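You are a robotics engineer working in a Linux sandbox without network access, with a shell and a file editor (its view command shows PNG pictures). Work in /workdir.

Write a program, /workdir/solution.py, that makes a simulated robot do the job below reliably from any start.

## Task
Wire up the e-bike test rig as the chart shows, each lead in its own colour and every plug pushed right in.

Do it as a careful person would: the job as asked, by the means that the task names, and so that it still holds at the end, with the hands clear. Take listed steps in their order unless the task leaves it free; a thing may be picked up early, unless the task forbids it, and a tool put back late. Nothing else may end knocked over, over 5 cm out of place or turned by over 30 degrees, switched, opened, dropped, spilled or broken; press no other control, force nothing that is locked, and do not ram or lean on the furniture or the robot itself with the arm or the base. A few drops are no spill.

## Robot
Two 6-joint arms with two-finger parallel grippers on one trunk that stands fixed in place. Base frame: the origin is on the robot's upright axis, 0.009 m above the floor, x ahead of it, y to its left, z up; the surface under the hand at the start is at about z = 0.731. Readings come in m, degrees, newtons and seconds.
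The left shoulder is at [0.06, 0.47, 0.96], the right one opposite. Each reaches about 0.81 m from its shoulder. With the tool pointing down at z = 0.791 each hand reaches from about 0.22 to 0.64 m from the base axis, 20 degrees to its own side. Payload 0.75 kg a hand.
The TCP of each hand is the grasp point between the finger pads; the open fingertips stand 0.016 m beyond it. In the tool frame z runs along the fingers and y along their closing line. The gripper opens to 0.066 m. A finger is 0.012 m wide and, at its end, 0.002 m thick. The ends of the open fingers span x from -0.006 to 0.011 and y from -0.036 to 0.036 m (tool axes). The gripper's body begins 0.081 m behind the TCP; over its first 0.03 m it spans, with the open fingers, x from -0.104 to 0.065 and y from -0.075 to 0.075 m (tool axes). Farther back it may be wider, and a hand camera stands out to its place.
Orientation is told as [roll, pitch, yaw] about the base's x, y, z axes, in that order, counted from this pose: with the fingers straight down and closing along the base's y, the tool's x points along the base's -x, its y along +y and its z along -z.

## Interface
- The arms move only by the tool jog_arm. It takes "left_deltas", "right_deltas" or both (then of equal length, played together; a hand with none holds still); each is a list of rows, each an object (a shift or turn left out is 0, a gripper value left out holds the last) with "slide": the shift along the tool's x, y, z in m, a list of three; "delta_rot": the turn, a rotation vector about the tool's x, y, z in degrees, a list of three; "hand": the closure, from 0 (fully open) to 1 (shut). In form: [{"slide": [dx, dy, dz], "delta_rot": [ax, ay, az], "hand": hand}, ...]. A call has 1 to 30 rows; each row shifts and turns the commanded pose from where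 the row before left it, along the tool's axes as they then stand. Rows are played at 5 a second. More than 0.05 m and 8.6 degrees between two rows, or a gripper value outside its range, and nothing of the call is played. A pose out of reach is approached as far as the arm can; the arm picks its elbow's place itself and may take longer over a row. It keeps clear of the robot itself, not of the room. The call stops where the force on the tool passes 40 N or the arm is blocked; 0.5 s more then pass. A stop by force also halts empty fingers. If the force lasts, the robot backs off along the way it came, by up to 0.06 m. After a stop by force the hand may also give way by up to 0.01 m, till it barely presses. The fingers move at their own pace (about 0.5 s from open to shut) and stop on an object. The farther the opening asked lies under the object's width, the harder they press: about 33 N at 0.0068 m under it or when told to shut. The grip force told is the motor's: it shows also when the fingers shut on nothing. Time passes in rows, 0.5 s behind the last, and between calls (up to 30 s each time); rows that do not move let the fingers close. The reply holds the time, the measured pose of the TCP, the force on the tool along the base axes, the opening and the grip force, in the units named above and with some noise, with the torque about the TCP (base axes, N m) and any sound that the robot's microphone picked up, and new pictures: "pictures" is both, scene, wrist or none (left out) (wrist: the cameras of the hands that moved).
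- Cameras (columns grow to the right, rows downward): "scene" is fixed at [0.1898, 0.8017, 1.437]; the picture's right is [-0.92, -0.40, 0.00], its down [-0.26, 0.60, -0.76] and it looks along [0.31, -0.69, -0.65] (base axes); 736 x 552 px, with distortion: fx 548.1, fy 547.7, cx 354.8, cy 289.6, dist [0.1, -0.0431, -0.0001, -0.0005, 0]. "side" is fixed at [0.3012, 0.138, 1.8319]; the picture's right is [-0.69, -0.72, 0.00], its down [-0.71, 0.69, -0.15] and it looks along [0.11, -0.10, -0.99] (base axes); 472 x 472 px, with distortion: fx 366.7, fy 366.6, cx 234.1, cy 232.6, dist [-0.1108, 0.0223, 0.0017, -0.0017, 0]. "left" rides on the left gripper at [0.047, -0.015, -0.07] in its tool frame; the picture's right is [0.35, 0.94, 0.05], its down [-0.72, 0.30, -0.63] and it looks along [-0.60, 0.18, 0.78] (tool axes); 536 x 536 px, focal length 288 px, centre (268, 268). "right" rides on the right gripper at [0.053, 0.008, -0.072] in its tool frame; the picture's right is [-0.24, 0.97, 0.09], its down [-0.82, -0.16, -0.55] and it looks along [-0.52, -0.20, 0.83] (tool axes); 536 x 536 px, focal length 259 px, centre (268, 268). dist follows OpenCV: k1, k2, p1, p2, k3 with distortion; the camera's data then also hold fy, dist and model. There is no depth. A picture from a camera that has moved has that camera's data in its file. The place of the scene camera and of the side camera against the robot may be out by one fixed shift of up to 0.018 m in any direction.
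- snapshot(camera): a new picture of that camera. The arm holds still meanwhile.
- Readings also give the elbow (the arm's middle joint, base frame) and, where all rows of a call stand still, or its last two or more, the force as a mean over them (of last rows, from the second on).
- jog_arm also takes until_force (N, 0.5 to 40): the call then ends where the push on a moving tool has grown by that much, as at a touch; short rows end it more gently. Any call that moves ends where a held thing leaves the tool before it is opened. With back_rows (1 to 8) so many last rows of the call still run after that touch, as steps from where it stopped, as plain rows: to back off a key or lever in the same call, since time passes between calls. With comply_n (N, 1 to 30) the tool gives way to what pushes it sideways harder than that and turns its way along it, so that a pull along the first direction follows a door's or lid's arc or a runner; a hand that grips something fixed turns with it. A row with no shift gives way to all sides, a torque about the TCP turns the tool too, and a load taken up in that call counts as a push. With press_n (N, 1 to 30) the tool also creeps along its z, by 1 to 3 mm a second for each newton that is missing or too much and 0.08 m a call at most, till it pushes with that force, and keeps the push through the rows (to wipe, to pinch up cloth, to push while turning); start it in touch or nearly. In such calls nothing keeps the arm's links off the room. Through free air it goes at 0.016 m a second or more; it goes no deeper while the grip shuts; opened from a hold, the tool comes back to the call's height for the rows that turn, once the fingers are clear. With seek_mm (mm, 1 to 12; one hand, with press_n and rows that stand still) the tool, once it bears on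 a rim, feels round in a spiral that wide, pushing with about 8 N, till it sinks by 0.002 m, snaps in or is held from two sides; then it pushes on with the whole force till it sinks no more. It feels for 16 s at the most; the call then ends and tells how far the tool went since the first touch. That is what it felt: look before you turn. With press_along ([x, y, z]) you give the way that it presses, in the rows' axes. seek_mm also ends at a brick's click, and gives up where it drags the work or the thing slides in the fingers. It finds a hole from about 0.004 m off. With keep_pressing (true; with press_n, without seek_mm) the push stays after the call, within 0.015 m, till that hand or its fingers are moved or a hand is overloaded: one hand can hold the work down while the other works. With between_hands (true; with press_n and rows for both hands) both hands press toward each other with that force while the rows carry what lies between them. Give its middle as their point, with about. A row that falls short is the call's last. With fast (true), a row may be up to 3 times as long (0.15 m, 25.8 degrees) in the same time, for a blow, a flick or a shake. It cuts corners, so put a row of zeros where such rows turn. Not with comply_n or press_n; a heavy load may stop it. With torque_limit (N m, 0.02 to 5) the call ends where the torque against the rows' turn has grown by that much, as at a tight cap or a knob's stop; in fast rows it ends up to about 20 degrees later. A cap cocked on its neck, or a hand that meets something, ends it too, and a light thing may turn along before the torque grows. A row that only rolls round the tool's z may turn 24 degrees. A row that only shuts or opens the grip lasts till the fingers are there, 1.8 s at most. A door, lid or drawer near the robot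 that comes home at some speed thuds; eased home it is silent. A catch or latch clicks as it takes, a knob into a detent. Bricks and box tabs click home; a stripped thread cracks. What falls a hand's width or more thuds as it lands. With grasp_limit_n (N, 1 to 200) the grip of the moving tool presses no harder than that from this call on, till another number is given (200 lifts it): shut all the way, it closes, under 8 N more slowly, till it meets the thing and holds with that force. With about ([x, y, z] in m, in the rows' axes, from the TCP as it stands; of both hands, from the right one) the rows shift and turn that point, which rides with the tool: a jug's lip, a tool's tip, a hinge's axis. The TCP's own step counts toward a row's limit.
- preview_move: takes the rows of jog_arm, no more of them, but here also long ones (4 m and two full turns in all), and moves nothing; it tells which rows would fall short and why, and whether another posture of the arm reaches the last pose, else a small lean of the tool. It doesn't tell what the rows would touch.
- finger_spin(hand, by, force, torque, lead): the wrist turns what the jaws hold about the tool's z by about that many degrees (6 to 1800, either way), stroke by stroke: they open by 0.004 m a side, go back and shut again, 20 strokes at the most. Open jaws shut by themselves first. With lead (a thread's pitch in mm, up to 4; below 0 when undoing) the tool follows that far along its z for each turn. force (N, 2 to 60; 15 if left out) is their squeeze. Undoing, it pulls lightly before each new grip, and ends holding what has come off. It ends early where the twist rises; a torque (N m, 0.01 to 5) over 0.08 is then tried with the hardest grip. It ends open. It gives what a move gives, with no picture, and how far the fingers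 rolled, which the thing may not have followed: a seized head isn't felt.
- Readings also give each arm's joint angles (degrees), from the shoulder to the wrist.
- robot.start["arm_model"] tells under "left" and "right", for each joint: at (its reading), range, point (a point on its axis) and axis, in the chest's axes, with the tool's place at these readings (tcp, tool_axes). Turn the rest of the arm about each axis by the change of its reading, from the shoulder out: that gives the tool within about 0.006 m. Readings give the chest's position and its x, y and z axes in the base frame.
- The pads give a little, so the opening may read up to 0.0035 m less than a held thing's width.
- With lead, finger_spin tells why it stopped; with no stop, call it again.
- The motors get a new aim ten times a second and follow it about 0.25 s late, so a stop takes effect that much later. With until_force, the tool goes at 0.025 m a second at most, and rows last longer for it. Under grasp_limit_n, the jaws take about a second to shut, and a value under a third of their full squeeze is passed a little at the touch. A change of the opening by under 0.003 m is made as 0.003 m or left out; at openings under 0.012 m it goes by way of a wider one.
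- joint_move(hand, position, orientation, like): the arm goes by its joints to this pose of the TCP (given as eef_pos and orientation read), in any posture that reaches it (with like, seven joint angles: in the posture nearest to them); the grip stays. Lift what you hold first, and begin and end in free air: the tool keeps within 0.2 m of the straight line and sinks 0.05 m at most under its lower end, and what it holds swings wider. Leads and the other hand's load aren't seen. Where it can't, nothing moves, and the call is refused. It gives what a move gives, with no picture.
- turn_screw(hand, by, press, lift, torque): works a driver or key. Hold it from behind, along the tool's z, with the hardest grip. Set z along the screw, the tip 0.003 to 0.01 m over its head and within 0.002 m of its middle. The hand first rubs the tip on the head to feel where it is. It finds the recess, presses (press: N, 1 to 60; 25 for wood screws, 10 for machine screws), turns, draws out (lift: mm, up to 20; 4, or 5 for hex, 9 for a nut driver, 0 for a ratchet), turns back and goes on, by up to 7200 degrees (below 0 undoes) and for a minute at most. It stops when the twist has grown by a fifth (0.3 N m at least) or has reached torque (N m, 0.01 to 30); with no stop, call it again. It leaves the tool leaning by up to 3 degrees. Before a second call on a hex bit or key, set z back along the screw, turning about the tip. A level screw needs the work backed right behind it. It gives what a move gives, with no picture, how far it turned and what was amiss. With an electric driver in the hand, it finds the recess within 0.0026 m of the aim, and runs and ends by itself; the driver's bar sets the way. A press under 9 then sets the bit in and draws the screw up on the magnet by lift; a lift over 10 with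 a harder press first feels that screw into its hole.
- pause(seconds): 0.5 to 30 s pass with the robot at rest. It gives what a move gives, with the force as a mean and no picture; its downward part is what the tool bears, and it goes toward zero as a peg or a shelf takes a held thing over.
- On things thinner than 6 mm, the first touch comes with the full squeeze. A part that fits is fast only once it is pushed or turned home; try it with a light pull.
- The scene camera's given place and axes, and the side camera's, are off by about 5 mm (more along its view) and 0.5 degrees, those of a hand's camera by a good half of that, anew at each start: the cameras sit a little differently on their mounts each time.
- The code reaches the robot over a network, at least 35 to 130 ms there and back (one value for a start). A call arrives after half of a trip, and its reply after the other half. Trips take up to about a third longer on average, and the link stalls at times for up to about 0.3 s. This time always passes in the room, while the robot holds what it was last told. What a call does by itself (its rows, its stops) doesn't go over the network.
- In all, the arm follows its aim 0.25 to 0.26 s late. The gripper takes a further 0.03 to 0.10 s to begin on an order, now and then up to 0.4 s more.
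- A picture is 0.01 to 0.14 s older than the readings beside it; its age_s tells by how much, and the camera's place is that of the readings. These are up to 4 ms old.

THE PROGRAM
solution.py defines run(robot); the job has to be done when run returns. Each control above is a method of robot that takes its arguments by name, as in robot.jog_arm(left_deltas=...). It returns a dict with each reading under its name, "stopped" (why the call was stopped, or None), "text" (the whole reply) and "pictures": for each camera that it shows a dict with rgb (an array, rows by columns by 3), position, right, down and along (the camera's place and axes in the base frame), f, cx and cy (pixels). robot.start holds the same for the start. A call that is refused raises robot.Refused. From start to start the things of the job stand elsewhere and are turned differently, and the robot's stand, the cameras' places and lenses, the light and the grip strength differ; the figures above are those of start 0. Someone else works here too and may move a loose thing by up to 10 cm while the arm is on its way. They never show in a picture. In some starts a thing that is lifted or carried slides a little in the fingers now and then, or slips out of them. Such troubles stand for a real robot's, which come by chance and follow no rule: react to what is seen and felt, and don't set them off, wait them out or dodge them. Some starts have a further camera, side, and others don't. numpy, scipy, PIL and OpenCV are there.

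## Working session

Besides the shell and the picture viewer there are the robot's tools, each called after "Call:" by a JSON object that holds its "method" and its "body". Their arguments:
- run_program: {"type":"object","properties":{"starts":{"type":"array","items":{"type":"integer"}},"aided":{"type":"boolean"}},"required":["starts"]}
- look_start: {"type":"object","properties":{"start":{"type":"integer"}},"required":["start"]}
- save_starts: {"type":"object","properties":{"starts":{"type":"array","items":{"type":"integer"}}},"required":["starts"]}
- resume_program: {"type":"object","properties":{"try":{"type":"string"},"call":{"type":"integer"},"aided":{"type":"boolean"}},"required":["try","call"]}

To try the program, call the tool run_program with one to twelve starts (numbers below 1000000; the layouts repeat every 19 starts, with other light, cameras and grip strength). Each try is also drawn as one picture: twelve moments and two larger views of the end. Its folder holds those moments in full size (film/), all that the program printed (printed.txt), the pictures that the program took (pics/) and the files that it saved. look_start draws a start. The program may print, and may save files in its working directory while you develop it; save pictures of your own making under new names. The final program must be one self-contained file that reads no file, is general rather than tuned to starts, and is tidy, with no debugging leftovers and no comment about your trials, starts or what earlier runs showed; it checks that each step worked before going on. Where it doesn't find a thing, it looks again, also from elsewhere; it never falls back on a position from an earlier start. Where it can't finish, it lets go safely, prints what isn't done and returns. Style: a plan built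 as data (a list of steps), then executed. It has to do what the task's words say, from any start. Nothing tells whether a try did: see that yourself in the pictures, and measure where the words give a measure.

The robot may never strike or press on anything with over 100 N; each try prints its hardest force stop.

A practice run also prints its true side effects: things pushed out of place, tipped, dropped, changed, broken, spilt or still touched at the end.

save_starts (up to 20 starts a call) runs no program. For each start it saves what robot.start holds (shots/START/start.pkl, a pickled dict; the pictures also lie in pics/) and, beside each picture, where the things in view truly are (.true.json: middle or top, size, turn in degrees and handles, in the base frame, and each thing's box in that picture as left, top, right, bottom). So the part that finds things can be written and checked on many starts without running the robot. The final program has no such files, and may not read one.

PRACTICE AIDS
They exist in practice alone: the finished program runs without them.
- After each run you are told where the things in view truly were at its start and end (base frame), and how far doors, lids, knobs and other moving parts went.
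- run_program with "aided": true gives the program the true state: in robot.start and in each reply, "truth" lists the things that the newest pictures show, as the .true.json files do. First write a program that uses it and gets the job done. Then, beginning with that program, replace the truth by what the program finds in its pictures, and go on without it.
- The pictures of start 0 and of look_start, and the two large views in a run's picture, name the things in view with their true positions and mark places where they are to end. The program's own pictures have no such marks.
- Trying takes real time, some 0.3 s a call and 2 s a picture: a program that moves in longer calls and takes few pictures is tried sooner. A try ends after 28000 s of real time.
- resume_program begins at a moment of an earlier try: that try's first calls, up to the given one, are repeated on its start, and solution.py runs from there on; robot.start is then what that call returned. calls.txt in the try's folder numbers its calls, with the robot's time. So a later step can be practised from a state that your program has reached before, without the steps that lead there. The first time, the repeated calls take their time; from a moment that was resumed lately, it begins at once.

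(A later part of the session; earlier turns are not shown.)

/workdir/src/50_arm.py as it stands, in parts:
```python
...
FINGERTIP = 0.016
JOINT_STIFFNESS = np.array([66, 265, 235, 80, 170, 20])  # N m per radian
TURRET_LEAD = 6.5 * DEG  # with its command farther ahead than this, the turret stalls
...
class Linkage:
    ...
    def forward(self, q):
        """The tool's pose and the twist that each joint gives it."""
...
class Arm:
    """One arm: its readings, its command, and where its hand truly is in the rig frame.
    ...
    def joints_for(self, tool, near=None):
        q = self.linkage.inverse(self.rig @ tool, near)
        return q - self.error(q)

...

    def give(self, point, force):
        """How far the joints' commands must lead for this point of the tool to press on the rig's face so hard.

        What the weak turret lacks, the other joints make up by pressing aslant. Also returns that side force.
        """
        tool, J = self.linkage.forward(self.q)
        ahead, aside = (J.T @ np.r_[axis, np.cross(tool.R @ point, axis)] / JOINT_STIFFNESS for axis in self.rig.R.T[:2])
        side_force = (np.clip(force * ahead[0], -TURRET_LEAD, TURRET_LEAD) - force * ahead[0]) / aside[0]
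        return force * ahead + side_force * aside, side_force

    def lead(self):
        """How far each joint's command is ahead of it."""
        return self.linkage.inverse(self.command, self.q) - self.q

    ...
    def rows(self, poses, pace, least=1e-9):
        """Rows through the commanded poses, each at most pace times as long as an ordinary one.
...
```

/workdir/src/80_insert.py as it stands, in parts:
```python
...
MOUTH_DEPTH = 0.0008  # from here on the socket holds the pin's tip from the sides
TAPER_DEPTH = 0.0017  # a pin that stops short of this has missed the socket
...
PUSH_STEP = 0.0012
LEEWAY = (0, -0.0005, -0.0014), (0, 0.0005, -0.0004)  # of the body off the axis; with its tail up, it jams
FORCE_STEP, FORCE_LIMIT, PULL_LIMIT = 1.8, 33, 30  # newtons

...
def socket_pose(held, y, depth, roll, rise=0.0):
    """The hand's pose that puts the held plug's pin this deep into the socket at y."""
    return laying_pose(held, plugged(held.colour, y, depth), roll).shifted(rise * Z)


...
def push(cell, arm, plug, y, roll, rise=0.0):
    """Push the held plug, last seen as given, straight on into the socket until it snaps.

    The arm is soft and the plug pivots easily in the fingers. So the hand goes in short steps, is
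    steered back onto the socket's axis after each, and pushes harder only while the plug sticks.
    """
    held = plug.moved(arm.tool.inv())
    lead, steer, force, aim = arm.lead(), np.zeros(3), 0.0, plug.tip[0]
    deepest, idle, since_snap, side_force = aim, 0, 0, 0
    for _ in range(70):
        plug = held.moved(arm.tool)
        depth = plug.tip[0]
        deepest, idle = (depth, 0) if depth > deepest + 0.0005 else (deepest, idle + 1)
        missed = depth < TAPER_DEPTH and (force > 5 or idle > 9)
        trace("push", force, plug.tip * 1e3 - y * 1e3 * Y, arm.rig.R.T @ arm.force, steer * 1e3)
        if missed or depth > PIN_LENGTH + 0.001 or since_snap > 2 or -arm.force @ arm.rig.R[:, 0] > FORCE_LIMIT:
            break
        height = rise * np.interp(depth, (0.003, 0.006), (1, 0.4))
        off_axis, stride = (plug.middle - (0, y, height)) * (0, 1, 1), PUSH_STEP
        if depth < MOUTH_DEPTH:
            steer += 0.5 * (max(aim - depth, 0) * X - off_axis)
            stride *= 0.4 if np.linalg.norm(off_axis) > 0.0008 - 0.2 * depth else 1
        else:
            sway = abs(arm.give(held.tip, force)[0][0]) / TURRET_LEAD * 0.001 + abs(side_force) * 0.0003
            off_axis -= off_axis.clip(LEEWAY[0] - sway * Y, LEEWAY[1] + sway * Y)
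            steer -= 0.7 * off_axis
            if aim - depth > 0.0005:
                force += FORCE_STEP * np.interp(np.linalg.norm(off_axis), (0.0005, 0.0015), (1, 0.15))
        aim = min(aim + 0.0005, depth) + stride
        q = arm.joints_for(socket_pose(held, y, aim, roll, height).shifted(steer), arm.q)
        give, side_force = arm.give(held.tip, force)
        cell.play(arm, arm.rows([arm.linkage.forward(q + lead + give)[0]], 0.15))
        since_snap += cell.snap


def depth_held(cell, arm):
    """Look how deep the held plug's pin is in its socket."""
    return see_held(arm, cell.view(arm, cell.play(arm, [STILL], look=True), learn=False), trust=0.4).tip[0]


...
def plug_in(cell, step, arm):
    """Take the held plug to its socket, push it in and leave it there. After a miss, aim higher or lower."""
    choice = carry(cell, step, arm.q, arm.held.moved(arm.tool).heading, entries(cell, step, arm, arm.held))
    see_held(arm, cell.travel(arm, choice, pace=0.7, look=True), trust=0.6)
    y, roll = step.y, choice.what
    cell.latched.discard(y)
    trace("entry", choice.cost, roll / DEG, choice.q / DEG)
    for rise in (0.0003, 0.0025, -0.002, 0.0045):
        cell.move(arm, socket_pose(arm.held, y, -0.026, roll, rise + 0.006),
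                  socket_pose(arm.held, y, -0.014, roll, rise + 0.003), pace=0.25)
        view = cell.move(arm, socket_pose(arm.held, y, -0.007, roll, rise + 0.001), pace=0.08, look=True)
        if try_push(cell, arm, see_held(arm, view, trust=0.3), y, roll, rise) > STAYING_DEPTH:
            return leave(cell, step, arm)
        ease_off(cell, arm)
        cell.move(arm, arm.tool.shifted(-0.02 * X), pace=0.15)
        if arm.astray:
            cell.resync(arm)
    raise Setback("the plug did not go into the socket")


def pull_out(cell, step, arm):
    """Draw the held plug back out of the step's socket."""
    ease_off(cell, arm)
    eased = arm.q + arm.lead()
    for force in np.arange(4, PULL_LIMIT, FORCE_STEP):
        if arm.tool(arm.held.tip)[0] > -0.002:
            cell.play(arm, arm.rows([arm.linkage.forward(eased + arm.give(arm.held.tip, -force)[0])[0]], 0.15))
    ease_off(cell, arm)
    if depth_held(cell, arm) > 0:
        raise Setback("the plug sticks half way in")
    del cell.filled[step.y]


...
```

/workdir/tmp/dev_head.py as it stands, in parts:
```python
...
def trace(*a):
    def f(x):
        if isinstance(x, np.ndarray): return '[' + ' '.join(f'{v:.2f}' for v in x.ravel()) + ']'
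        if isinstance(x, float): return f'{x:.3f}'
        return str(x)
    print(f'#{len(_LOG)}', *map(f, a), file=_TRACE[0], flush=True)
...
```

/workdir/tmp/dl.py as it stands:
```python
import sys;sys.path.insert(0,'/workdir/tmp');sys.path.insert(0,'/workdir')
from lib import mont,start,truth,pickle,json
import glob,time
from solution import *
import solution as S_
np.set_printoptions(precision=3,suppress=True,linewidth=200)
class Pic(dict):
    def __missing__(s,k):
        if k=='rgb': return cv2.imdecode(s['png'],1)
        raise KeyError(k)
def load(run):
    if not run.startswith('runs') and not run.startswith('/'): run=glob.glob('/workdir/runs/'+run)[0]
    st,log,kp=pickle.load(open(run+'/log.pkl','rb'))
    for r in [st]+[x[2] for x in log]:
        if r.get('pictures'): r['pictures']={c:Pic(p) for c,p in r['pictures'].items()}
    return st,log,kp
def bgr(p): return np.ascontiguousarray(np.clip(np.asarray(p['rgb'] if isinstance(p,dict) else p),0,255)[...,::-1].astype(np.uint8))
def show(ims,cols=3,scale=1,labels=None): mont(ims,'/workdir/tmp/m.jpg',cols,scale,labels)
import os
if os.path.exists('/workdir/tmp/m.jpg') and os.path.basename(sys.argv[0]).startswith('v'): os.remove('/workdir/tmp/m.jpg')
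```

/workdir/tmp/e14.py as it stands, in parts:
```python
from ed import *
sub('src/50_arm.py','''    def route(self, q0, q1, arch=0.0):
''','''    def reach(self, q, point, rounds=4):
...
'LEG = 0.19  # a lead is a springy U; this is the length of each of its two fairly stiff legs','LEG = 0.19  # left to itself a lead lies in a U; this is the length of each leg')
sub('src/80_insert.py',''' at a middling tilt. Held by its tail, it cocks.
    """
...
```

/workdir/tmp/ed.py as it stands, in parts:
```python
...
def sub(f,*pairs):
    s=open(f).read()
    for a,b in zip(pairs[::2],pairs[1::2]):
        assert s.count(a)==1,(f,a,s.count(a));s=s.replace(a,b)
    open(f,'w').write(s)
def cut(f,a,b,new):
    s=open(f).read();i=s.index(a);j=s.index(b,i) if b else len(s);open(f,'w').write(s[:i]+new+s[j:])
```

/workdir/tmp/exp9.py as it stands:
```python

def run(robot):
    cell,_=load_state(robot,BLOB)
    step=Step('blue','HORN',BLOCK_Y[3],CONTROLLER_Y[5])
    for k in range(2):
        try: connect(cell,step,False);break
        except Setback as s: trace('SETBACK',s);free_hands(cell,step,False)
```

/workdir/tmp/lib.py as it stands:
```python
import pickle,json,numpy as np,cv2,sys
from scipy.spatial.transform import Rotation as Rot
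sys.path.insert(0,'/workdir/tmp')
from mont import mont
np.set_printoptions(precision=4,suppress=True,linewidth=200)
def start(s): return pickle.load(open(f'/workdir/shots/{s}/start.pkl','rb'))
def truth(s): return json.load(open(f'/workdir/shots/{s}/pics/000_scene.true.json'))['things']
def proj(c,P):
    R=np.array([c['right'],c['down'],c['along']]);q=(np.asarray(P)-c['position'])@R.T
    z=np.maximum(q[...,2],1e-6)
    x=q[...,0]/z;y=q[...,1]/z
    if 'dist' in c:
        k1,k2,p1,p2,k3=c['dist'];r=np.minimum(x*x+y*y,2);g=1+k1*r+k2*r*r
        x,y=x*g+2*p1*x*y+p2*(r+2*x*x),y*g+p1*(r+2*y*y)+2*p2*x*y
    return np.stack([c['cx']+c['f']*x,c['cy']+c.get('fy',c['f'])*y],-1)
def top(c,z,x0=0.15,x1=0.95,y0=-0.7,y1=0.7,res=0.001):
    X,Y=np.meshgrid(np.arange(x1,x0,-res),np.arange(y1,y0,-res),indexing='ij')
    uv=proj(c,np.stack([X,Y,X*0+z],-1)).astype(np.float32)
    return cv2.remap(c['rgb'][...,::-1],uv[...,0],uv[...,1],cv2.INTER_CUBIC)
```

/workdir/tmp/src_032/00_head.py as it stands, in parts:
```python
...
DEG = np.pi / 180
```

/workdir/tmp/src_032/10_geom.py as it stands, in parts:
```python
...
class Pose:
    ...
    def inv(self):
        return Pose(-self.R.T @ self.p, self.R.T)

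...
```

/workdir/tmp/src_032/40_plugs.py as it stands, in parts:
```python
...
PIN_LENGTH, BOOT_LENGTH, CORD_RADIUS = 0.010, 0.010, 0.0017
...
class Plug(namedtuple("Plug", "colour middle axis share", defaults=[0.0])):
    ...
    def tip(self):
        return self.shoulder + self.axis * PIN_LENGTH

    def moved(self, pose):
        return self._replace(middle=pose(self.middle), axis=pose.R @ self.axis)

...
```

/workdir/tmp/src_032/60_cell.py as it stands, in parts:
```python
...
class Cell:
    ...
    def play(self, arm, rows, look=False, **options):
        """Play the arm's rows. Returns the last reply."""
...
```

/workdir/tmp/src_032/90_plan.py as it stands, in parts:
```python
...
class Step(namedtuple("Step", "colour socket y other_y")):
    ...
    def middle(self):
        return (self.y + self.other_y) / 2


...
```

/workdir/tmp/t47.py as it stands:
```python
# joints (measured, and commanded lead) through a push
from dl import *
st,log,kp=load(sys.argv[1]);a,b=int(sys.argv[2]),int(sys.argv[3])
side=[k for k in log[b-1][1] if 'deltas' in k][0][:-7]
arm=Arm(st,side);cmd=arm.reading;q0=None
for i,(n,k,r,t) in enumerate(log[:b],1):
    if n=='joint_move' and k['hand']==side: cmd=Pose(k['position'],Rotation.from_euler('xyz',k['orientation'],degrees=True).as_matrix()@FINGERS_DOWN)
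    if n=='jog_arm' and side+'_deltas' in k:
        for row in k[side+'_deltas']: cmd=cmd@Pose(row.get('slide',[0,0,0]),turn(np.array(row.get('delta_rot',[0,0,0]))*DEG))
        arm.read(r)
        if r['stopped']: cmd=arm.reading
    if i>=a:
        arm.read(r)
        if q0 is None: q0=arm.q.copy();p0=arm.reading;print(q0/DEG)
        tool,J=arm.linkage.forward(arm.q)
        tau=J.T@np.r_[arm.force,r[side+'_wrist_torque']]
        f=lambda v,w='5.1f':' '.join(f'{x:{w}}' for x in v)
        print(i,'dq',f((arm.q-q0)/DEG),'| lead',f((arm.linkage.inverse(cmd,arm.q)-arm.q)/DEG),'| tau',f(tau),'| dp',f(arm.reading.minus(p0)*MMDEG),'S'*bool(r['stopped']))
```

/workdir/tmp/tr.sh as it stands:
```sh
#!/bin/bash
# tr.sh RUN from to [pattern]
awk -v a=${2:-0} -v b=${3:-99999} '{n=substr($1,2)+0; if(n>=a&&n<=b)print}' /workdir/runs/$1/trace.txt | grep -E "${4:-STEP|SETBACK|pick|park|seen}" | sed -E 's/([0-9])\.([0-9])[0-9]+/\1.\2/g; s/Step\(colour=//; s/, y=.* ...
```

```bash
cd /workdir/tmp && cat > t50.py <<'E'
from dl import *
import itertools
R=pickle.load(open('push.pkl','rb'));R=[r for r in R if r['run'][:3]>='027']
st,_,_=load('032_start38');A={s:Arm(st,s) for s in('left','right')}
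segs=[];cur=[]
for r in R:
    if cur and (r['i']!=cur[-1]['i']+1): segs.append(cur);cur=[]
    if not r['stop']: cur.append(r)
E=[];L=[];T=[]
for s in segs:
    if len(s)<8: continue
    e=np.array([r['lead'] for r in s]);t=np.array([r['tau'] for r in s])
    if np.abs(e[:,0]).max()>7.5*DEG or min(abs(r['q'][4]) for r in s)<.3: continue
    l=np.array([np.linalg.solve(A[r['side']].linkage.forward(r['q'])[1],r['cart']) for r in s])
    E.append(e-e[:4].mean(0));L.append(l-l[:4].mean(0));T.append(t-t[:4].mean(0))
sm=lambda a:np.vstack([np.array([x[k:k+4].mean(0) for k in range(4,len(x)-3,4)]) for x in a])
E,L,T=sm(E),sm(L),sm(T)
for nm,M in(('exact',E),('linear',L)):
    print(nm,[(round(-(M[:,j]@T[:,j])/(M[:,j]@M[:,j])),round(-(T[:,j]@T[:,j])/(M[:,j]@T[:,j])),round(np.corrcoef(M[:,j],T[:,j])[0,1],2)) for j in range(6)])
print('lead = C tau (deg per Nm)');C=np.linalg.lstsq(np.c_[T,T[:,0]**2],E/DEG,rcond=None)[0].T;print(C, np.std(E/DEG-np.c_[T,T[:,0]**2]@C.T,axis=0))
print('tau = K lead');K=np.linalg.lstsq(np.c_[E,E[:,0]**2],T,rcond=None)[0].T;print(K.round(0),np.std(T-np.c_[E,E[:,0]**2]@K.T,axis=0),T.std(0))
E
python3 t50.py
```

```text
exact [(70, 71, np.float64(-0.99)), (161, 367, np.float64(-0.51)), (241, 284, np.float64(-0.88)), (55, 70, np.float64(-0.89)), (107, 146, np.float64(-0.82)), (3, 13, np.float64(-0.5))]
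linear [(69, 70, np.float64(-0.99)), (102, 233, np.float64(-0.48)), (95, 499, np.float64(-0.56)), (47, 55, np.float64(-0.92)), (79, 131, np.float64(-0.72)), (3, 10, np.float64(-0.54))]
lead = C tau (deg per Nm)
[[-0.733  0.022 -0.013 -0.31   0.    -0.246 -0.002]
 [ 0.065 -0.2    0.026 -0.207  0.055 -1.945 -0.006]
 [-0.023  0.    -0.202  0.06   0.013  0.677 -0.001]
 [ 0.003 -0.008 -0.007 -0.831  0.012 -0.44   0.001]
 [ 0.026  0.027 -0.01  -0.082 -0.404 -1.213 -0.004]
 [-0.006 -0.008  0.018  0.149 -0.011 -3.874 -0.001]] [0.223 0.315 0.274 0.343 0.326 0.395]
tau = K lead
[[ -71.   -3.    0.    8.   -1.   16.  -15.]
 [  -5. -102. -114.   14.  -14.   10.  -17.]
 [  -3.  -68. -197.   10.  -60.   11.   -7.]
 [ -11.   -1.    1.  -34.    1.  -20.    2.]
 [  -2.   31.  -46.   14.  -94.   11.  -25.]
 [   1.   -1.    0.   -5.    0.   -5.    1.]] [0.282 0.818 0.864 0.179 0.518 0.032] [2.889 1.795 2.507 0.813 1.32  0.051]
```

```bash
cd /workdir/tmp && cat > t51.py <<'E'
import pickle,numpy as np,sys,re,glob
segs=[]
for d in sorted(glob.glob('../runs/0*')):
    run=d.split('/')[-1]
    if not sys.argv[1]<=run[:3]<=sys.argv[2]: continue
    cur=[]
    for l in open(d+'/trace.txt'):
        m=re.match(r'#(\d+) push ([-\d.]+) \[(.*?)\] \[(.*?)\] \[(.*?)\]',l)
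        if m:
            if cur and int(m[1])!=cur[-1][0]+1: segs.append((run,np.array(cur)));cur=[]
            cur.append([int(m[1]),float(m[2])]+[float(x) for g in (3,4,5) for x in m[g].split()])
    if cur: segs.append((run,np.array(cur)))
at5=[]
for k,(run,s) in enumerate(segs):
    if s[0,2]>0: continue
    if s[-1,2]<1.7:
        nx=segs[k+1][1];e=nx[np.argmax(nx[:,2]>0.5)]
        print(run[1:3],run[9:],int(s[-1,0]),'f',s[-1,1],'tip',s[-1,2:5].round(1),'at0',s[np.argmax(s[:,2]>-.5),3:5].round(1),'| next in',e[3:5].round(1),'end',nx[-1,2].round(1))
    elif s[:,1].max()>5: at5.append(s[np.argmax(s[:,1]>5),2])
print(np.histogram(at5,np.arange(1.5,8,.5))[0])
E
python3 t51.py 026 032
```

```text
26 11 798 f 0.0 tip [-10.4  30.8   0.8] at0 [30.8  0.8] | next in [28.6  1.6] end -10.7
26 11 805 f 0.0 tip [-10.7  28.6   1.6] at0 [28.6  1.6] | next in [27.3  0.1] end 1.0
26 11 817 f 0.0 tip [ 1.  26.2 -2.8] at0 [27.3  0.1] | next in [25.   6.5] end -6.1
26 11 825 f 0.0 tip [-6.1 18.   4.7] at0 [25.   6.5] | next in [25.4  2.2] end -5.9
26 11 935 f 0.0 tip [-5.9 18.8  0.8] at0 [25.4  2.2] | next in [25.5  2.5] end -4.0
26 11 943 f 0.0 tip [-4.  18.7  2.3] at0 [25.5  2.5] | next in [24.6  2. ] end -2.9
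26 11 979 f 0.0 tip [-2.9 13.9  0.8] at0 [24.6  2. ] | next in [21.6  3.4] end -4.8
26 11 988 f 0.0 tip [-4.8 14.5  3. ] at0 [21.6  3.4] | next in [21.  -0.8] end -3.8
26 11 998 f 0.0 tip [-3.8 12.9 -1.3] at0 [21.  -0.8] | next in [20.1  6. ] end -5.0
26 11 1008 f 0.0 tip [-5.  14.   5.1] at0 [20.1  6. ] | next in [20.7  1. ] end -2.1
26 11 1039 f 0.0 tip [-2.1 12.6  1. ] at0 [20.7  1. ] | next in [19.7  4. ] end -2.1
26 11 1049 f 0.0 tip [-2.1 12.2  3.1] at0 [19.7  4. ] | next in [18.9  0.4] end -1.6
26 11 1059 f 0.0 tip [-1.6 12.  -1.8] at0 [18.9  0.4] | next in [-0. -0.] end 11.2
26 13 643 f 6.0 tip [ 1.7  0.1 -1.2] at0 [-0.4  2. ] | next in [-0.4  2.4] end 1.2
26 13 664 f 6.0 tip [ 1.2 -0.3  1.8] at0 [-0.4  2.4] | next in [ 0.2 -2.4] end 8.8
26 15 282 f 0.0 tip [ 0.8  0.8 -0.2] at0 [-0.1  0.5] | next in [0.2 2. ] end 0.9
26 15 303 f 1.5 tip [ 0.9 -1.4 -0.2] at0 [0.2 2. ] | next in [-0.3 -2.3] end 11.0
26 15 624 f 6.0 tip [ 1.5 -0.8  0.2] at0 [-0.3 -0.1] | next in [-0.4  2.4] end 0.7
26 15 646 f 0.0 tip [ 0.7 -0.4  1.8] at0 [-0.4  2.4] | next in [-0.2 -2.3] end 10.1
27 31 591 f 0.0 tip [-20.3   2.2   0.7] at0 [8.6 0.2] | next in [7.4 2.5] end -19.5
27 31 605 f 0.0 tip [-19.5   2.1   3.5] at0 [7.4 2.5] | next in [ 6.5 -1.8] end -18.0
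27 31 619 f 0.0 tip [-18.    2.1  -1.5] at0 [ 6.5 -1.8] | next in [6.2 5.4] end -17.1
27 31 633 f 0.0 tip [-17.1   1.9   4.6] at0 [6.2 5.4] | next in [-0.1  0.2] end 10.7
27 33 244 f 0.0 tip [-6.7  0.8 -0.1] at0 [-0.5  4.5] | next in [-0.4  2.6] end 1.2
27 33 261 f 5.848 tip [ 1.2 -0.8  1.3] at0 [-0.2  2.3] | next in [-0.3 -2. ] end 10.5
27 36 170 f 3.841 tip [ 0.8 -1.7  7.2] at0 [-0.4 -0.1] | next in [0.5 3. ] end 0.7
27 36 193 f 1.083 tip [ 0.7 -0.6  2. ] at0 [-0.1  2.1] | next in [ 0.9 -1.8] end 8.7
27 36 450 f 0.0 tip [ 0.7 -0.1  1.6] at0 [-0.7  2.5] | next in [ 0.6 -2.7] end 10.1
27 47 215 f 0.0 tip [ 0.1  0.1 -2.2] at0 [0.1 0.3] | next in [0.6 3.6] end 9.8
27 51 98 f 6.068 tip [1.4 1.  0.9] at0 [-1.   2.2] | next in [ 0.7 -2.2] end 2.0
27 51 145 f 6.011 tip [ 1.2 -1.1  2.9] at0 [-1.   4.7] | next in [-0.5 -0.1] end 10.8
27 51 338 f 0.0 tip [ 0.8 -0.9 -0.1] at0 [-0.2  0.7] | next in [-0.4  2.3] end 11.2
27 51 600 f 0.0 tip [ 0.8 -0.5 -0.6] at0 [0.5 0.4] | next in [-0.2  1.7] end 2.7
27 51 649 f 5.614 tip [ 1.3 -1.2 -2.7] at0 [-1.4 -2.4] | next in [-0.8  4.1] end 11.2
27 51 750 f 6.0 tip [ 1.6 -0.3 -0.8] at0 [-0.2 -0.2] | next in [0.7 1.1] end 0.4
27 51 773 f 1.26 tip [0.4 0.8 1.5] at0 [0.8 2.4] | next in [-0.2 -2. ] end 10.5
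27 56 586 f 0.0 tip [ 0.8  0.3 -0.8] at0 [0.2 0.1] | next in [1.2 2.5] end 9.9
31 33 63 f 2.925 tip [ 0.9 -0.9  4.2] at0 [-0.4 -0.6] | next in [0.8 2.2] end 10.6
32 114 444 f 0.0 tip [-7.7  1.6 -4.4] at0 [-0.1  6.8] | next in [0.1 2.2] end 8.1
32 114 641 f 0.0 tip [-7.9  0.1 -3. ] at0 [2.  0.2] | next in [-0.8  1.2] end 8.1
32 146 173 f 4.593 tip [ 1.  -2.8 -3.3] at0 [0.1 0.3] | next in [-0.   2.2] end 3.3
32 146 226 f 3.665 tip [ 1.1 -5.2 -5.2] at0 [ 0.6 -2.7] | next in [0.5 3.9] end 11.0
32 146 658 f 5.682 tip [1.4 1.1 0.5] at0 [0.5 3.4] | next in [ 0.6 -2.8] end 10.7
[ 8 23 32 45 32 52 51 38 24 16  6  2]
```

```bash
cd /workdir/tmp && ./tr.sh 032_start114 430 458 'entry|!!|push' 120 150 | cut -c1-100; python3 t47.py 032_start114 433 444 | cut -c1-190;  ./tr.sh 032_start146 160 173 'entry|!!|push' 120 150 | cut -c1-100;
```

```text
#433 entry 0.3 7.0 [-16.9 35.9 87.5 19.9 35.4 149.3]
#435 push 0.0 [-3.7 -0.1 6.8] [-6.3 1.0 0.7] [5.2 -0.6 9.7]
#436 push 0.0 [-3.8 0.1 -2.9] [-5.3 1.1 0.6] [5.3 -0.6 6.7]
#437 push 0.0 [-4.0 -0.0 -3.1] [-5.0 1.6 1.3] [5.6 -0.6 8.3]
#438 push 0.0 [-4.3 0.1 -3.3] [-2.9 0.4 0.0] [5.9 -0.6 10.0]
#439 push 0.0 [-4.9 0.4 -3.7] [-4.0 1.2 0.4] [6.3 -0.7 11.8]
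#440 push 0.0 [-5.2 0.7 -3.7] [-4.4 0.6 -0.3] [6.8 -0.9 13.7]
#441 push 0.0 [-6.2 1.1 -3.9] [-1.3 0.5 -1.3] [7.2 -1.2 15.6]
#442 push 0.0 [-6.5 1.2 -4.1] [-2.9 0.2 -1.9] [7.9 -1.7 17.6]
#443 push 0.0 [-7.0 1.4 -4.1] [-2.3 1.2 -2.0] [8.3 -2.3 19.6]
#444 push 0.0 [-7.6 1.6 -4.4] [-0.1 -0.1 -2.7] [8.8 -2.9 21.6]
#449 push 0.0 [-5.0 0.0 6.7] [-7.4 2.2 1.5] [5.1 0.0 8.7]
#450 push 0.0 [-4.1 -0.0 0.4] [-5.7 1.5 0.2] [5.1 0.0 6.7]
#451 push 0.0 [-3.2 -0.2 1.4] [-4.8 0.8 0.4] [5.1 0.0 7.7]
#452 push 0.0 [-2.0 -0.4 1.2] [-5.2 1.8 2.0] [5.1 0.2 8.2]
#453 push 0.0 [-1.9 -0.4 1.4] [-5.1 1.3 0.5] [5.1 0.5 8.8]
#454 push 0.0 [-2.1 -0.3 1.2] [-5.2 0.8 0.5] [5.3 0.7 9.3]
#455 push 0.0 [-0.7 0.2 2.8] [-5.7 1.7 1.1] [6.0 0.9 9.8]
#456 push 0.0 [0.5 0.0 2.1] [-6.5 1.2 1.6] [6.0 0.8 9.6]
#457 push 0.0 [1.6 -0.2 1.2] [-7.8 1.7 0.7] [6.0 0.8 9.8]
#458 push 0.0 [1.6 -0.2 1.2] [-8.4 0.8 1.2] [6.0 0.8 9.8]
[-17.032  36.308  86.688  20.266  35.415 148.865]
433 dq   0.0   0.0   0.0   0.0   0.0   0.0 | lead   0.1  -0.9  -0.5  -0.0  -0.3   0.1 | tau   0.0   0.1   1.5  -0.1   0.9  -0.0 | dp   0.0   0.0   0.0   0.0   0.0   0.0 
434 dq   0.9   6.5  -7.2  -1.3   0.4   1.9 | lead   0.1  -0.4  -1.2  -0.2   0.3   0.2 | tau  -0.2   0.1   1.2  -0.1   0.7   0.0 | dp  24.3  -0.5 -24.5  -0.2   0.2  -0.1 
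435 dq   1.0   8.1  -9.8  -1.8   1.3   2.9 | lead   0.1  -0.5  -0.9  -0.3   0.3   0.2 | tau  -0.1   0.5   1.8  -0.2   1.0  -0.0 | dp  32.1  -1.1 -27.3  -0.2   0.2  -0.2 
436 dq   1.1   9.5 -10.8  -2.2   1.9   3.0 | lead   0.1  -0.4  -1.1  -0.5   0.4   0.6 | tau   0.1   0.5   1.5  -0.1   0.8  -0.0 | dp  32.0  -1.1 -36.4  -0.1   1.2   0.1 
437 dq   1.1   9.6 -11.0  -2.5   2.2   3.4 | lead   0.1  -0.6  -1.0  -0.3   0.4   0.3 | tau   0.4   0.0   1.3   0.0   0.8   0.0 | dp  31.9  -1.3 -36.5  -0.1   1.4  -0.0 
438 dq   1.0   9.6 -11.0  -2.4   2.3   3.3 | lead   0.2  -0.8  -1.0  -0.5   0.5   0.5 | tau  -0.1   0.4   0.9  -0.0   0.5   0.0 | dp  31.6  -1.2 -36.6   0.0   1.5  -0.0 
439 dq   1.1   9.6 -11.0  -2.6   2.5   3.5 | lead   0.1  -1.0  -1.1  -0.4   0.5   0.4 | tau   0.3   0.4   1.2  -0.0   0.7   0.0 | dp  31.0  -0.9 -36.9   0.0   1.7  -0.0 
440 dq   1.1   9.6 -11.1  -2.6   2.8   3.5 | lead   0.1  -1.2  -1.0  -0.4   0.4   0.4 | tau  -0.1   0.9   1.5  -0.1   0.7   0.0 | dp  30.7  -0.7 -36.8   0.1   1.9   0.0 
441 dq   1.1   9.6 -11.1  -2.7   3.0   3.5 | lead   0.1  -1.3  -1.2  -0.4   0.5   0.5 | tau   0.2   0.9   0.8  -0.0   0.3  -0.0 | dp  29.8  -0.4 -36.9   0.1   2.1   0.1 
442 dq   1.1   9.6 -11.1  -2.6   3.2   3.5 | lead   0.0  -1.5  -1.1  -0.5   0.6   0.6 | tau  -0.2   1.5   1.5  -0.1   0.5   0.0 | dp  29.5  -0.3 -37.0   0.2   2.2   0.2 
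443 dq   1.1   9.6 -11.1  -2.8   3.4   3.7 | lead  -0.0  -1.7  -1.2  -0.4   0.6   0.5 | tau   0.4   1.5   1.4   0.0   0.5   0.0 | dp  29.0  -0.2 -36.9   0.2   2.4   0.2 
444 dq   1.1   9.6 -11.3  -2.9   3.8   3.8 | lead  -0.1  -1.9  -1.2  -0.3   0.5   0.4 | tau  -0.1   1.5   0.8  -0.1   0.1   0.0 | dp  28.4  -0.1 -37.0   0.3   2.7   0.2 
#160 push 1.6 [2.4 1.9 -2.4] [-0.0 3.9 1.4] [4.9 -1.0 11.3]
#161 push 1.8 [2.5 1.9 -2.4] [-1.6 1.9 2.5] [4.8 -1.8 12.3]
#162 push 2.0 [2.7 1.7 -2.5] [-1.9 1.7 2.4] [4.8 -2.7 13.2]
#163 push 2.3 [2.8 1.6 -2.6] [-2.8 2.8 3.1] [4.8 -3.4 14.2]
#164 push 2.5 [2.6 0.9 -2.6] [5.5 8.8 0.7] [4.7 -4.0 15.2]
#165 push 2.7 [2.6 1.0 -2.6] [4.9 7.9 1.1] [4.7 -4.1 16.3]
#166 push 3.0 [2.5 0.9 -2.6] [5.3 8.0 -0.1] [4.7 -4.1 17.3]
#167 push 3.2 [2.4 0.6 -2.6] [5.0 8.5 -1.0] [4.7 -4.1 18.4]
#168 push 3.4 [2.2 0.1 -2.9] [3.4 8.6 -1.6] [4.7 -4.1 19.5]
#169 push 3.6 [1.8 -0.6 -2.7] [5.0 9.1 -2.7] [4.7 -4.1 20.7]
#170 push 3.9 [1.6 -0.9 -2.8] [2.8 8.5 -2.5] [4.8 -3.8 21.8]
#171 push 4.1 [1.4 -1.0 -2.7] [5.1 10.7 -2.8] [4.8 -3.3 22.9]
#172 push 4.3 [1.0 -2.4 -3.2] [-0.1 4.4 -2.9] [4.8 -2.7 24.0]
#173 push 4.5 [1.0 -2.7 -3.3] [0.1 4.9 -2.7] [4.9 -1.2 25.3]
```

```bash
cd /workdir/tmp && cat > vp.py <<'E'
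from dl import *
R=pickle.load(open('push.pkl','rb'))
ims=[]
for run,side in (('032_start114','left'),('032_start20','left'),('032_start146','right')):
    g=[r for r in R if r['run']==run and r['side']==side and not r['stop'] and abs(r['lead'][0])<7.5*DEG]
    for j in (1,2,4):
        im=np.full((360,360,3),255,np.uint8)
        for k in range(-3,4): cv2.line(im,(180+k*55,0),(180+k*55,360),(200,200,200) if k else (0,0,0));cv2.line(im,(0,180+k*50),(360,180+k*50),(200,200,200) if k else (0,0,0))
        for r in g:
            free=r['p'][1]<0
            cv2.circle(im,(int(180+r['lead'][j]/DEG*55),int(180+r['tau'][j]*25)),1,(255,0,0) if free else (0,0,255),-1)
        cv2.putText(im,f'{run[9:]} j{j+1} 1deg x 2Nm',(3,12),0,.45,(0,100,0));ims.append(im)
show(ims,3)
E
python3 vp.py
```

```text
(no output)
```

View /workdir/tmp/m.jpg

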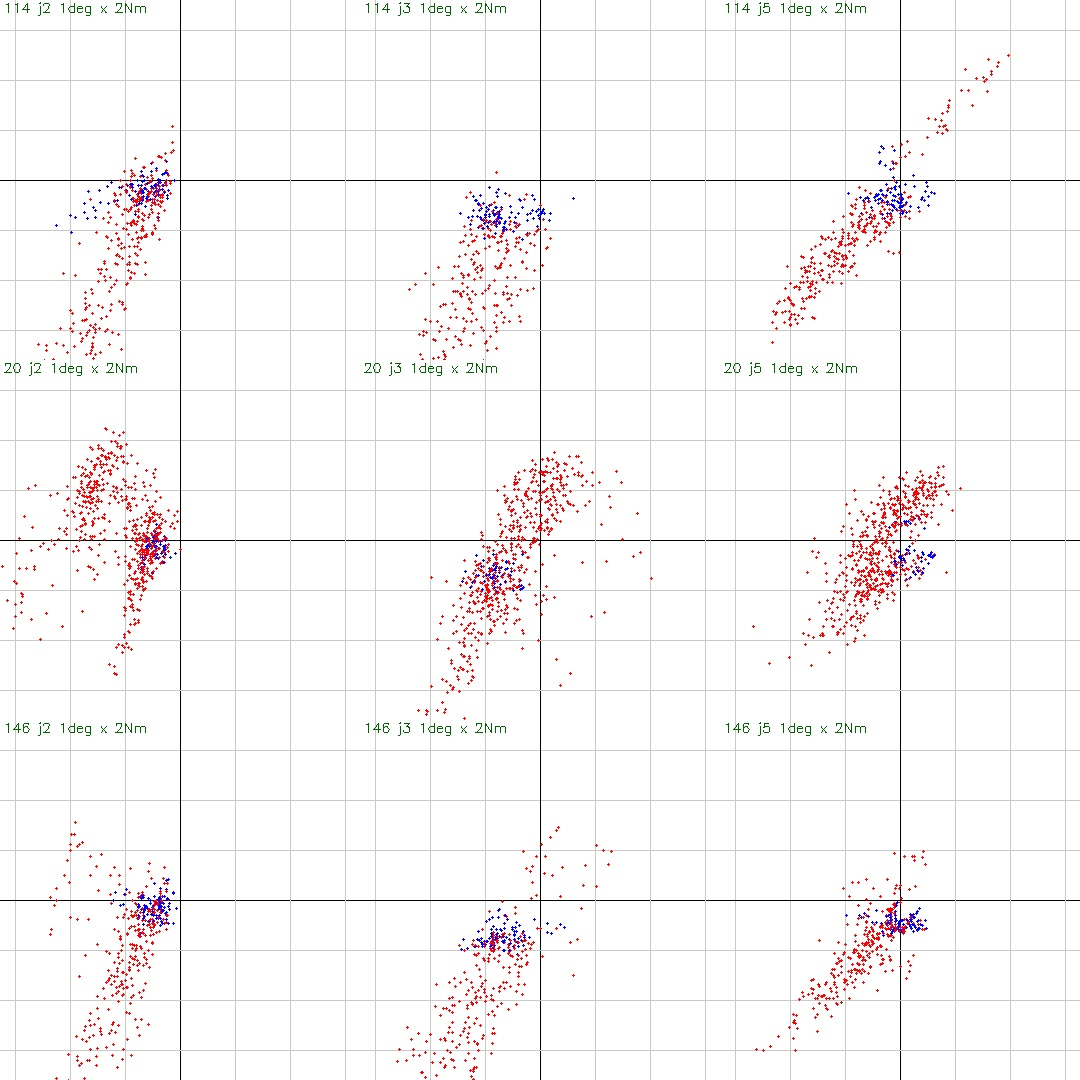

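```bash
cd /workdir/tmp && cat > e1.py <<'E'
from ed import *
sub('src/50_arm.py','[66, 265, 235, 80, 170, 20]','[70, 285, 280, 70, 140, 15]')
cut('src/50_arm.py','    def give(','    def lead(self):','''    def give(self, point, force, lift=0.0):
        """How far the joints' commands must lead for this point of the tool to press at the rig's face, and upward.

        What the weak turret lacks, the other joints make up by pressing aslant.
        """
        tool, J = self.linkage.forward(self.q)
        ahead, aside, up = np.c_[self.rig.R.T, np.cross(tool.R @ point, self.rig.R.T)] @ J / JOINT_STIFFNESS
        lead = force * ahead + lift * up
        return lead + aside * (np.clip(lead[0], -TURRET_LEAD, TURRET_LEAD) - lead[0]) / aside[0]

''')
sub('src/80_insert.py','''LEEWAY = (0, -0.0005, -0.0014), (0, 0.0005, -0.0004)  # of the body off the axis; with its tail up, it jams
FORCE_STEP, FORCE_LIMIT, PULL_LIMIT = 1.8, 33, 30  # newtons''','''LEEWAY = -0.0014, -0.0004  # of the body's height over the socket's axis; with its tail up, it jams
FORCE_STEP, FORCE_LIMIT, PULL_LIMIT, LIFT_LIMIT = 1.8, 33, 30, 4  # newtons''')
cut('src/80_insert.py','    The arm is soft and the plug pivots','def depth_held','''    The arm is soft and the plug pivots easily in the fingers. So the hand goes in short steps, is
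    steered back towards the socket's axis after each, and pushes harder only while the plug sticks.
    """
    held = plug.moved(arm.tool.inv())
    q, lead, aim, force, lift = arm.q, arm.lead(), plug.tip[0], 0.0, 0.0
    deepest, idle, since_snap = aim, 0, 0
    for _ in range(70):
        plug = held.moved(arm.tool)
        depth = plug.tip[0]
        deepest, idle = (depth, 0) if depth > deepest + 0.0005 else (deepest, idle + 1)
        missed = depth < TAPER_DEPTH and (force > 6 or idle > 9)
        strained = max(-arm.force @ arm.rig.R[:, 0], 0.8 * force) > FORCE_LIMIT
        trace("push", force, plug.tip * 1e3 - y * 1e3 * Y, arm.rig.R.T @ arm.force, np.r_[plug.middle[1:] * 1e3 - (y * 1e3, 0), lift])
        if missed or strained or depth > PIN_LENGTH + 0.001 or since_snap > 2:
            break
        height = rise * np.interp(depth, (0.003, 0.006), (1, 0.4))
        off_axis, stride = (plug.middle - (0, y, height))[1:], PUSH_STEP
        if max(depth, deepest) < MOUTH_DEPTH:
            lead += 0.5 * (q - arm.q)
            stride *= 0.4 if np.linalg.norm(off_axis) > 0.0008 - 0.2 * depth else 1
        else:
            too_high = off_axis[1] - np.clip(off_axis[1], *LEEWAY)
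            lift = np.clip(lift - 500 * too_high, -LIFT_LIMIT, LIFT_LIMIT)
            if aim - depth > 0.0005:
                force += FORCE_STEP * np.interp(abs(too_high), (0.0005, 0.0015), (1, 0.3))
        aim = min(aim + 0.0005, depth) + stride
        q = arm.joints_for(socket_pose(held, y, aim, roll, height), arm.q)
        cell.play(arm, arm.rows([arm.linkage.forward(q + lead + arm.give(held.tip, force, lift))[0]], 0.15))
        since_snap += cell.snap


''')
sub('src/80_insert.py','arm.give(arm.held.tip, -force)[0])','arm.give(arm.held.tip, -force))',
'(0.0003, 0.0025, -0.002, 0.0045)','(0.0003, -0.002, 0.0025, 0.0045)')
E
python3 e1.py; cd ..; ./mk.sh tmp/blob.py tmp/exp9.py
```

```text
(no output)
```

Call:
{"method": "resume_program", "body": {"try": "032_start20", "call": 98}}

```text
start 20: the program ran to its end; ended at 240 s after 50 calls; force stops 0; side effects: none; picture: runs/034_start20/film.png
truly, at the start (base frame, m): yellow lead middle [0.453, 0.178, 0.757]; yellow plug middle [0.461, 0.299, 0.755], turned -12.0 degrees; yellow plug middle [0.508, 0.288, 0.755], turned -12.0 degrees; red lead middle [0.485, 0.1, 0.753]; red plug middle [0.475, -0.015, 0.755], turned -161.0 degrees; red plug middle [0.526, -0.025, 0.755], turned -170.0 degrees; purple lead middle [0.51, -0.066, 0.755]; purple plug middle [0.518, -0.19, 0.755], turned 16.0 degrees; purple plug middle [0.565, -0.177, 0.755], turned 15.0 degrees; green lead middle [0.398, 0.478, 0.752]; green plug middle [0.325, 0.58, 0.755], turned 26.0 degrees; green plug middle [0.368, 0.6, 0.755], turned 25.0 degrees; orange lead middle [0.48, 0.097, 0.753]; orange plug middle [0.402, 0.198, 0.755], turned 25.0 degrees; orange plug middle [0.447, 0.214, 0.755], turned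 -155.0 degrees; blue lead middle [0.506, 0.463, 0.752]
truly, at the end (base frame, m): yellow lead middle [0.449, 0.178, 0.757]; yellow plug middle [0.464, 0.297, 0.755], turned -15.0 degrees; yellow plug middle [0.508, 0.288, 0.755], turned -12.0 degrees; red lead middle [0.484, 0.1, 0.753]; red plug middle [0.475, -0.015, 0.755], turned -160.0 degrees; red plug middle [0.527, -0.025, 0.755], turned -169.0 degrees; purple lead middle [0.51, -0.066, 0.755]; purple plug middle [0.518, -0.19, 0.755], turned 16.0 degrees; purple plug middle [0.565, -0.177, 0.755], turned 15.0 degrees; green lead middle [0.398, 0.478, 0.752]; green plug middle [0.325, 0.58, 0.755], turned 25.0 degrees; green plug middle [0.368, 0.6, 0.755], turned 25.0 degrees; orange lead middle [0.48, 0.097, 0.753]; orange plug middle [0.398, 0.196, 0.755], turned 29.0 degrees; orange plug middle [0.447, 0.214, 0.755], turned -155.0 degrees; blue lead middle [0.587, 0.026, 0.766]
real 91 cpu 3 pics 7
```

```bash
cd /workdir/tmp && r=$(ls ../runs | tail -1); echo $r; ./tr.sh $r 0 999 'SETBACK|entry|seen|!!|push' 120 150 | cut -c1-110; grep heard ../runs/$r/trace.txt; ./tr.sh 032_start13 318 575 'STEP|SETBACK|pick|park|held|grasp|entry|retilt|!!' 140 70
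```

```text
034_start20
#12 entry 12.9 -28.0 [-41.6 52.2 63.8 -151.3 -20.3 -77.6]
#14 push 0.0 [-7.6 0.0 0.9] [-3.8 5.2 1.5] [0.0 0.9 0.0]
#15 push 0.0 [-6.2 -0.7 0.1] [-4.7 5.1 1.9] [-0.7 0.1 0.0]
#16 push 0.0 [-5.8 -0.0 0.2] [-5.3 4.9 2.4] [-0.0 0.2 0.0]
#17 push 0.0 [-5.0 0.1 0.5] [-5.3 5.8 1.6] [0.1 0.5 0.0]
#18 push 0.0 [-3.7 -0.3 -0.3] [-5.0 5.8 1.1] [-0.2 -0.2 0.0]
#19 push 0.0 [-1.9 -0.2 -0.4] [-5.0 5.8 1.6] [-0.2 -0.4 0.0]
#20 push 0.0 [-0.8 -0.0 0.5] [-3.6 5.7 2.1] [-0.0 0.5 0.0]
#21 push 0.0 [-0.2 0.1 0.5] [-4.8 6.4 0.8] [0.0 0.5 0.0]
#22 push 0.0 [1.0 -0.2 0.3] [-5.3 5.6 1.7] [-0.2 0.2 0.0]
#23 push 0.0 [1.3 -0.8 -0.1] [-5.9 6.1 1.8] [-0.9 -0.2 -0.1]
#24 push 1.8 [1.4 -1.2 -0.3] [-3.5 1.2 1.3] [-1.2 -0.5 -0.1]
#25 push 3.6 [2.3 -0.7 -0.4] [-6.5 2.6 1.5] [-0.6 -0.5 -0.1]
#26 push 3.6 [2.5 -0.4 -0.2] [-7.8 4.1 0.4] [-0.4 -0.3 -0.1]
#27 push 5.4 [3.3 -0.6 -0.1] [-9.5 2.4 0.5] [-0.7 -0.2 -0.1]
#28 push 5.4 [3.3 -0.6 -0.1] [-7.5 2.3 1.6] [-0.6 -0.1 -0.1]
#29 push 7.2 [3.7 -0.9 -0.0] [-10.5 2.1 2.8] [-0.8 -0.0 -0.1]
#30 push 9.0 [4.2 -1.3 0.2] [-13.3 3.7 1.6] [-1.2 0.2 -0.2]
#31 push 10.8 [4.5 -1.4 0.3] [-13.5 5.4 0.1] [-1.3 0.2 -0.4]
#32 push 12.6 [4.9 -1.5 0.3] [-13.4 1.4 0.7] [-1.4 0.2 -0.6]
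#33 push 14.4 [5.0 -1.7 0.4] [-12.2 -3.9 -1.6] [-1.7 0.2 -0.8]
#34 push 16.1 [5.2 -1.9 0.4] [-14.5 -1.4 -1.3] [-1.9 0.2 -1.1]
#35 push 17.9 [5.3 -1.9 0.3] [-14.1 -1.1 -0.5] [-1.8 0.1 -1.3]
#36 push 19.7 [5.4 -2.0 0.3] [-17.5 2.9 0.9] [-1.9 0.2 -1.6]
#37 push 21.5 [5.5 -2.1 0.3] [-18.9 1.1 0.0] [-2.0 0.1 -1.8]
#38 push 23.3 [5.4 -2.4 0.2] [-15.4 1.5 -2.9] [-2.2 0.1 -2.0]
#39 push 25.1 [5.9 -2.4 0.3] [-17.9 3.8 -1.6] [-2.3 0.1 -2.2]
#40 push 26.9 [6.1 -2.7 0.2] [-18.9 1.8 -1.5] [-2.6 0.1 -2.4]
#41 push 28.7 [7.4 -2.5 0.1] [-21.9 7.4 -2.3] [-2.4 -0.0 -2.6]
#42 push 28.7 [7.6 -2.5 0.1] [-23.0 8.0 -0.3] [-2.3 -0.0 -2.7]
#43 push 30.5 [9.0 -2.8 0.2] [-23.1 7.8 -2.3] [-2.5 -0.0 -2.8]
#44 push 30.5 [9.6 -2.7 0.2] [-22.6 7.4 -2.6] [-2.4 0.0 -2.9]
#45 push 32.3 [10.5 -2.9 0.2] [-23.5 8.2 -1.9] [-2.6 0.0 -3.1]
#46 push 32.3 [10.6 -2.9 0.2] [-22.9 7.2 -1.7] [-2.6 0.0 -3.3]
#49 seen blue -0.1 0.8 [10.7 -0.1 -0.1] [-0.0 0.1]
#44 !! 226.300 heard: snap
#319 grasp 2.0 30.0 11.3
#320 held 0.8 [2.1 -1.8 12.0] [56.6 0.3 8.3] tip [-257.6 357.1 27.0] [55.8 4.3] w 11.3
#325 retilt 21.1 [-119.2 249.8 -18.2] -28.6 32.0
#337 grasp -3.0 18.0 11.3
#338 held 0.8 [-1.8 -0.6 15.6] [51.3 0.0 25.3] tip [-105.8 247.3 30.7] [-27.3 5.8] w 11.3
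#339 retilt 21.1 [-119.2 249.8 -18.2] -28.6 32.0
#350 grasp -3.0 18.0 11.3
#351 held 0.9 [-1.8 -0.6 15.8] [51.6 0.0 24.8] tip [-107.8 244.7 29.4] [-27.4 6.3] w 11.3
#351 SETBACK the left arm cannot reach there
#358 park 13.0 [-200.0 390.0 -28.5] 90.0 [-53.4 57.7 43.1 26.7 92.9 32.5]
#365 STEP 'green', 'DISPLAY'
#372 pick 16.5 right [-274.5 84.0 -33.7] -107.3 [25.0 0.0 -3.0] True [48.7 47.3 62.9 -7.2 95.0 -20.2]
#379 grasp -3.0 30.0 11.5
#380 held 0.8 [4.1 -0.0 13.5] [50.5 -0.0 27.0] tip [-272.8 84.4 29.2] [-54.5 -3.9] w 11.5
#385 retilt 20.5 [-120.5 194.8 -18.2] 0.0 32.0
#394 grasp -3.0 18.0 11.5
#395 held 0.8 [4.0 -0.2 14.4] [49.6 -0.1 28.5] tip [-104.4 194.1 36.8] [0.2 2.6] w 11.5
#396 held 0.9 [4.3 -0.2 13.6] [49.8 -0.2 28.3] tip [-40.2 267.3 30.4] [0.1 0.3] w 11.5
#396 entry 16.6 42.0 [39.9 54.0 62.6 23.2 16.7 -144.2]
#398 held 0.7 [4.7 0.0 12.7] [50.0 -0.5 27.8] tip [-7.3 269.1 2.4] [-0.2 1.1] w 11.5
#421 !! 695.6 stopped in row 1 (right hand): the arm was blocked; the commanded pose is now the measured one
#422 held 0.6 [4.7 -0.0 12.4] [50.1 -0.5 27.6] tip [5.5 270.2 0.1] [0.7 0.0] w 11.5
#425 SETBACK the plug is not right in
#425 STEP 'green', 'DISPLAY'
#431 held 0.8 [3.8 -0.6 14.9] [48.4 1.8 30.4] tip [4.9 267.6 -1.8] [0.0 2.6] w 11.5
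#452 held 0.7 [0.7 -0.3 14.5] [49.5 1.2 28.6] tip [5.9 266.4 -3.0] [2.0 1.5] w 11.5
#460 !! 739.8 left hand out of reach, approached as far as the arm can: row 1 (row 1: joint 2 at its end (1 is at the shoulder); short by 0.
#464 SETBACK the left arm did not follow
#464 STEP 'green', 'DISPLAY'
#465 SETBACK the plug has come out of the socket
#465 STEP 'green', 'DISPLAY'
#468 pick 18.5 right [-162.6 56.2 -33.4] -126.7 [12.0 0.0 2.0] True [33.7 53.0 48.9 -1.7 91.3 -16.7]
#474 grasp 2.0 30.0 11.3
#475 held 0.9 [-0.7 0.1 5.4] [51.1 -0.1 25.8] tip [-161.4 58.9 28.0] [-45.2 -14.9] w 11.3
#480 retilt 21.5 [-179.2 199.8 -18.2] -28.6 32.0
#489 grasp -3.0 18.0 11.3
#490 held 0.8 [-0.5 0.1 5.2] [50.5 -0.1 26.9] tip [-172.2 198.9 37.5] [-27.1 3.8] w 11.3
#491 retilt 21.5 [-179.2 199.8 -18.2] -28.6 32.0
#500 grasp -3.0 18.0 11.3
#501 held 0.8 [-0.5 0.1 5.2] [50.5 -0.1 26.8] tip [-171.9 198.6 43.8] [-27.3 3.8] w 11.3
#501 SETBACK the right arm cannot reach there
#508 park 2.2 [-140.0 -30.0 -28.5] -90.0 [33.4 47.7 63.7 -20.6 87.9 -49.1]
#515 STEP 'green', 'DISPLAY'
#517 pick 24.6 right [-134.8 -27.9 -31.3] -88.2 [25.0 0.0 -40.0] False [37.9 46.5 64.0 -20.6 83.7 -57.9]
#522 grasp -40.0 55.0 2.3
#528 park 2.0 [-140.0 -30.0 -28.5] -90.0 [36.3 51.9 53.6 -17.5 92.4 -48.9]
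#537 pick 14.3 right [-139.5 -29.0 -30.9] -97.2 [37.0 0.0 -3.0] True [35.1 58.6 44.7 -24.4 104.8 -45.3]
#543 grasp -3.0 30.0 11.5
#544 held 0.9 [3.6 -0.0 11.3] [41.8 -0.1 39.1] tip [-139.1 -33.2 33.1] [-56.4 -6.2] w 11.5
#549 retilt 21.5 [-179.2 199.8 -18.2] -28.6 32.0
#558 grasp -3.0 18.0 11.5
#559 held 0.8 [3.5 -0.0 11.1] [43.2 -0.0 37.5] tip [-169.1 190.0 27.9] [-27.5 -8.8] w 11.5
#560 held 0.9 [3.8 -0.1 10.8] [43.0 0.3 37.8] tip [-37.4 264.4 29.2] [-0.5 -0.4] w 11.5
#560 entry 17.6 42.0 [43.5 54.2 66.4 -57.9 9.4 -61.9]
#562 held 0.9 [4.0 -0.0 10.3] [43.0 0.1 37.8] tip [-8.0 271.4 0.9] [0.5 0.0] w 11.5
```

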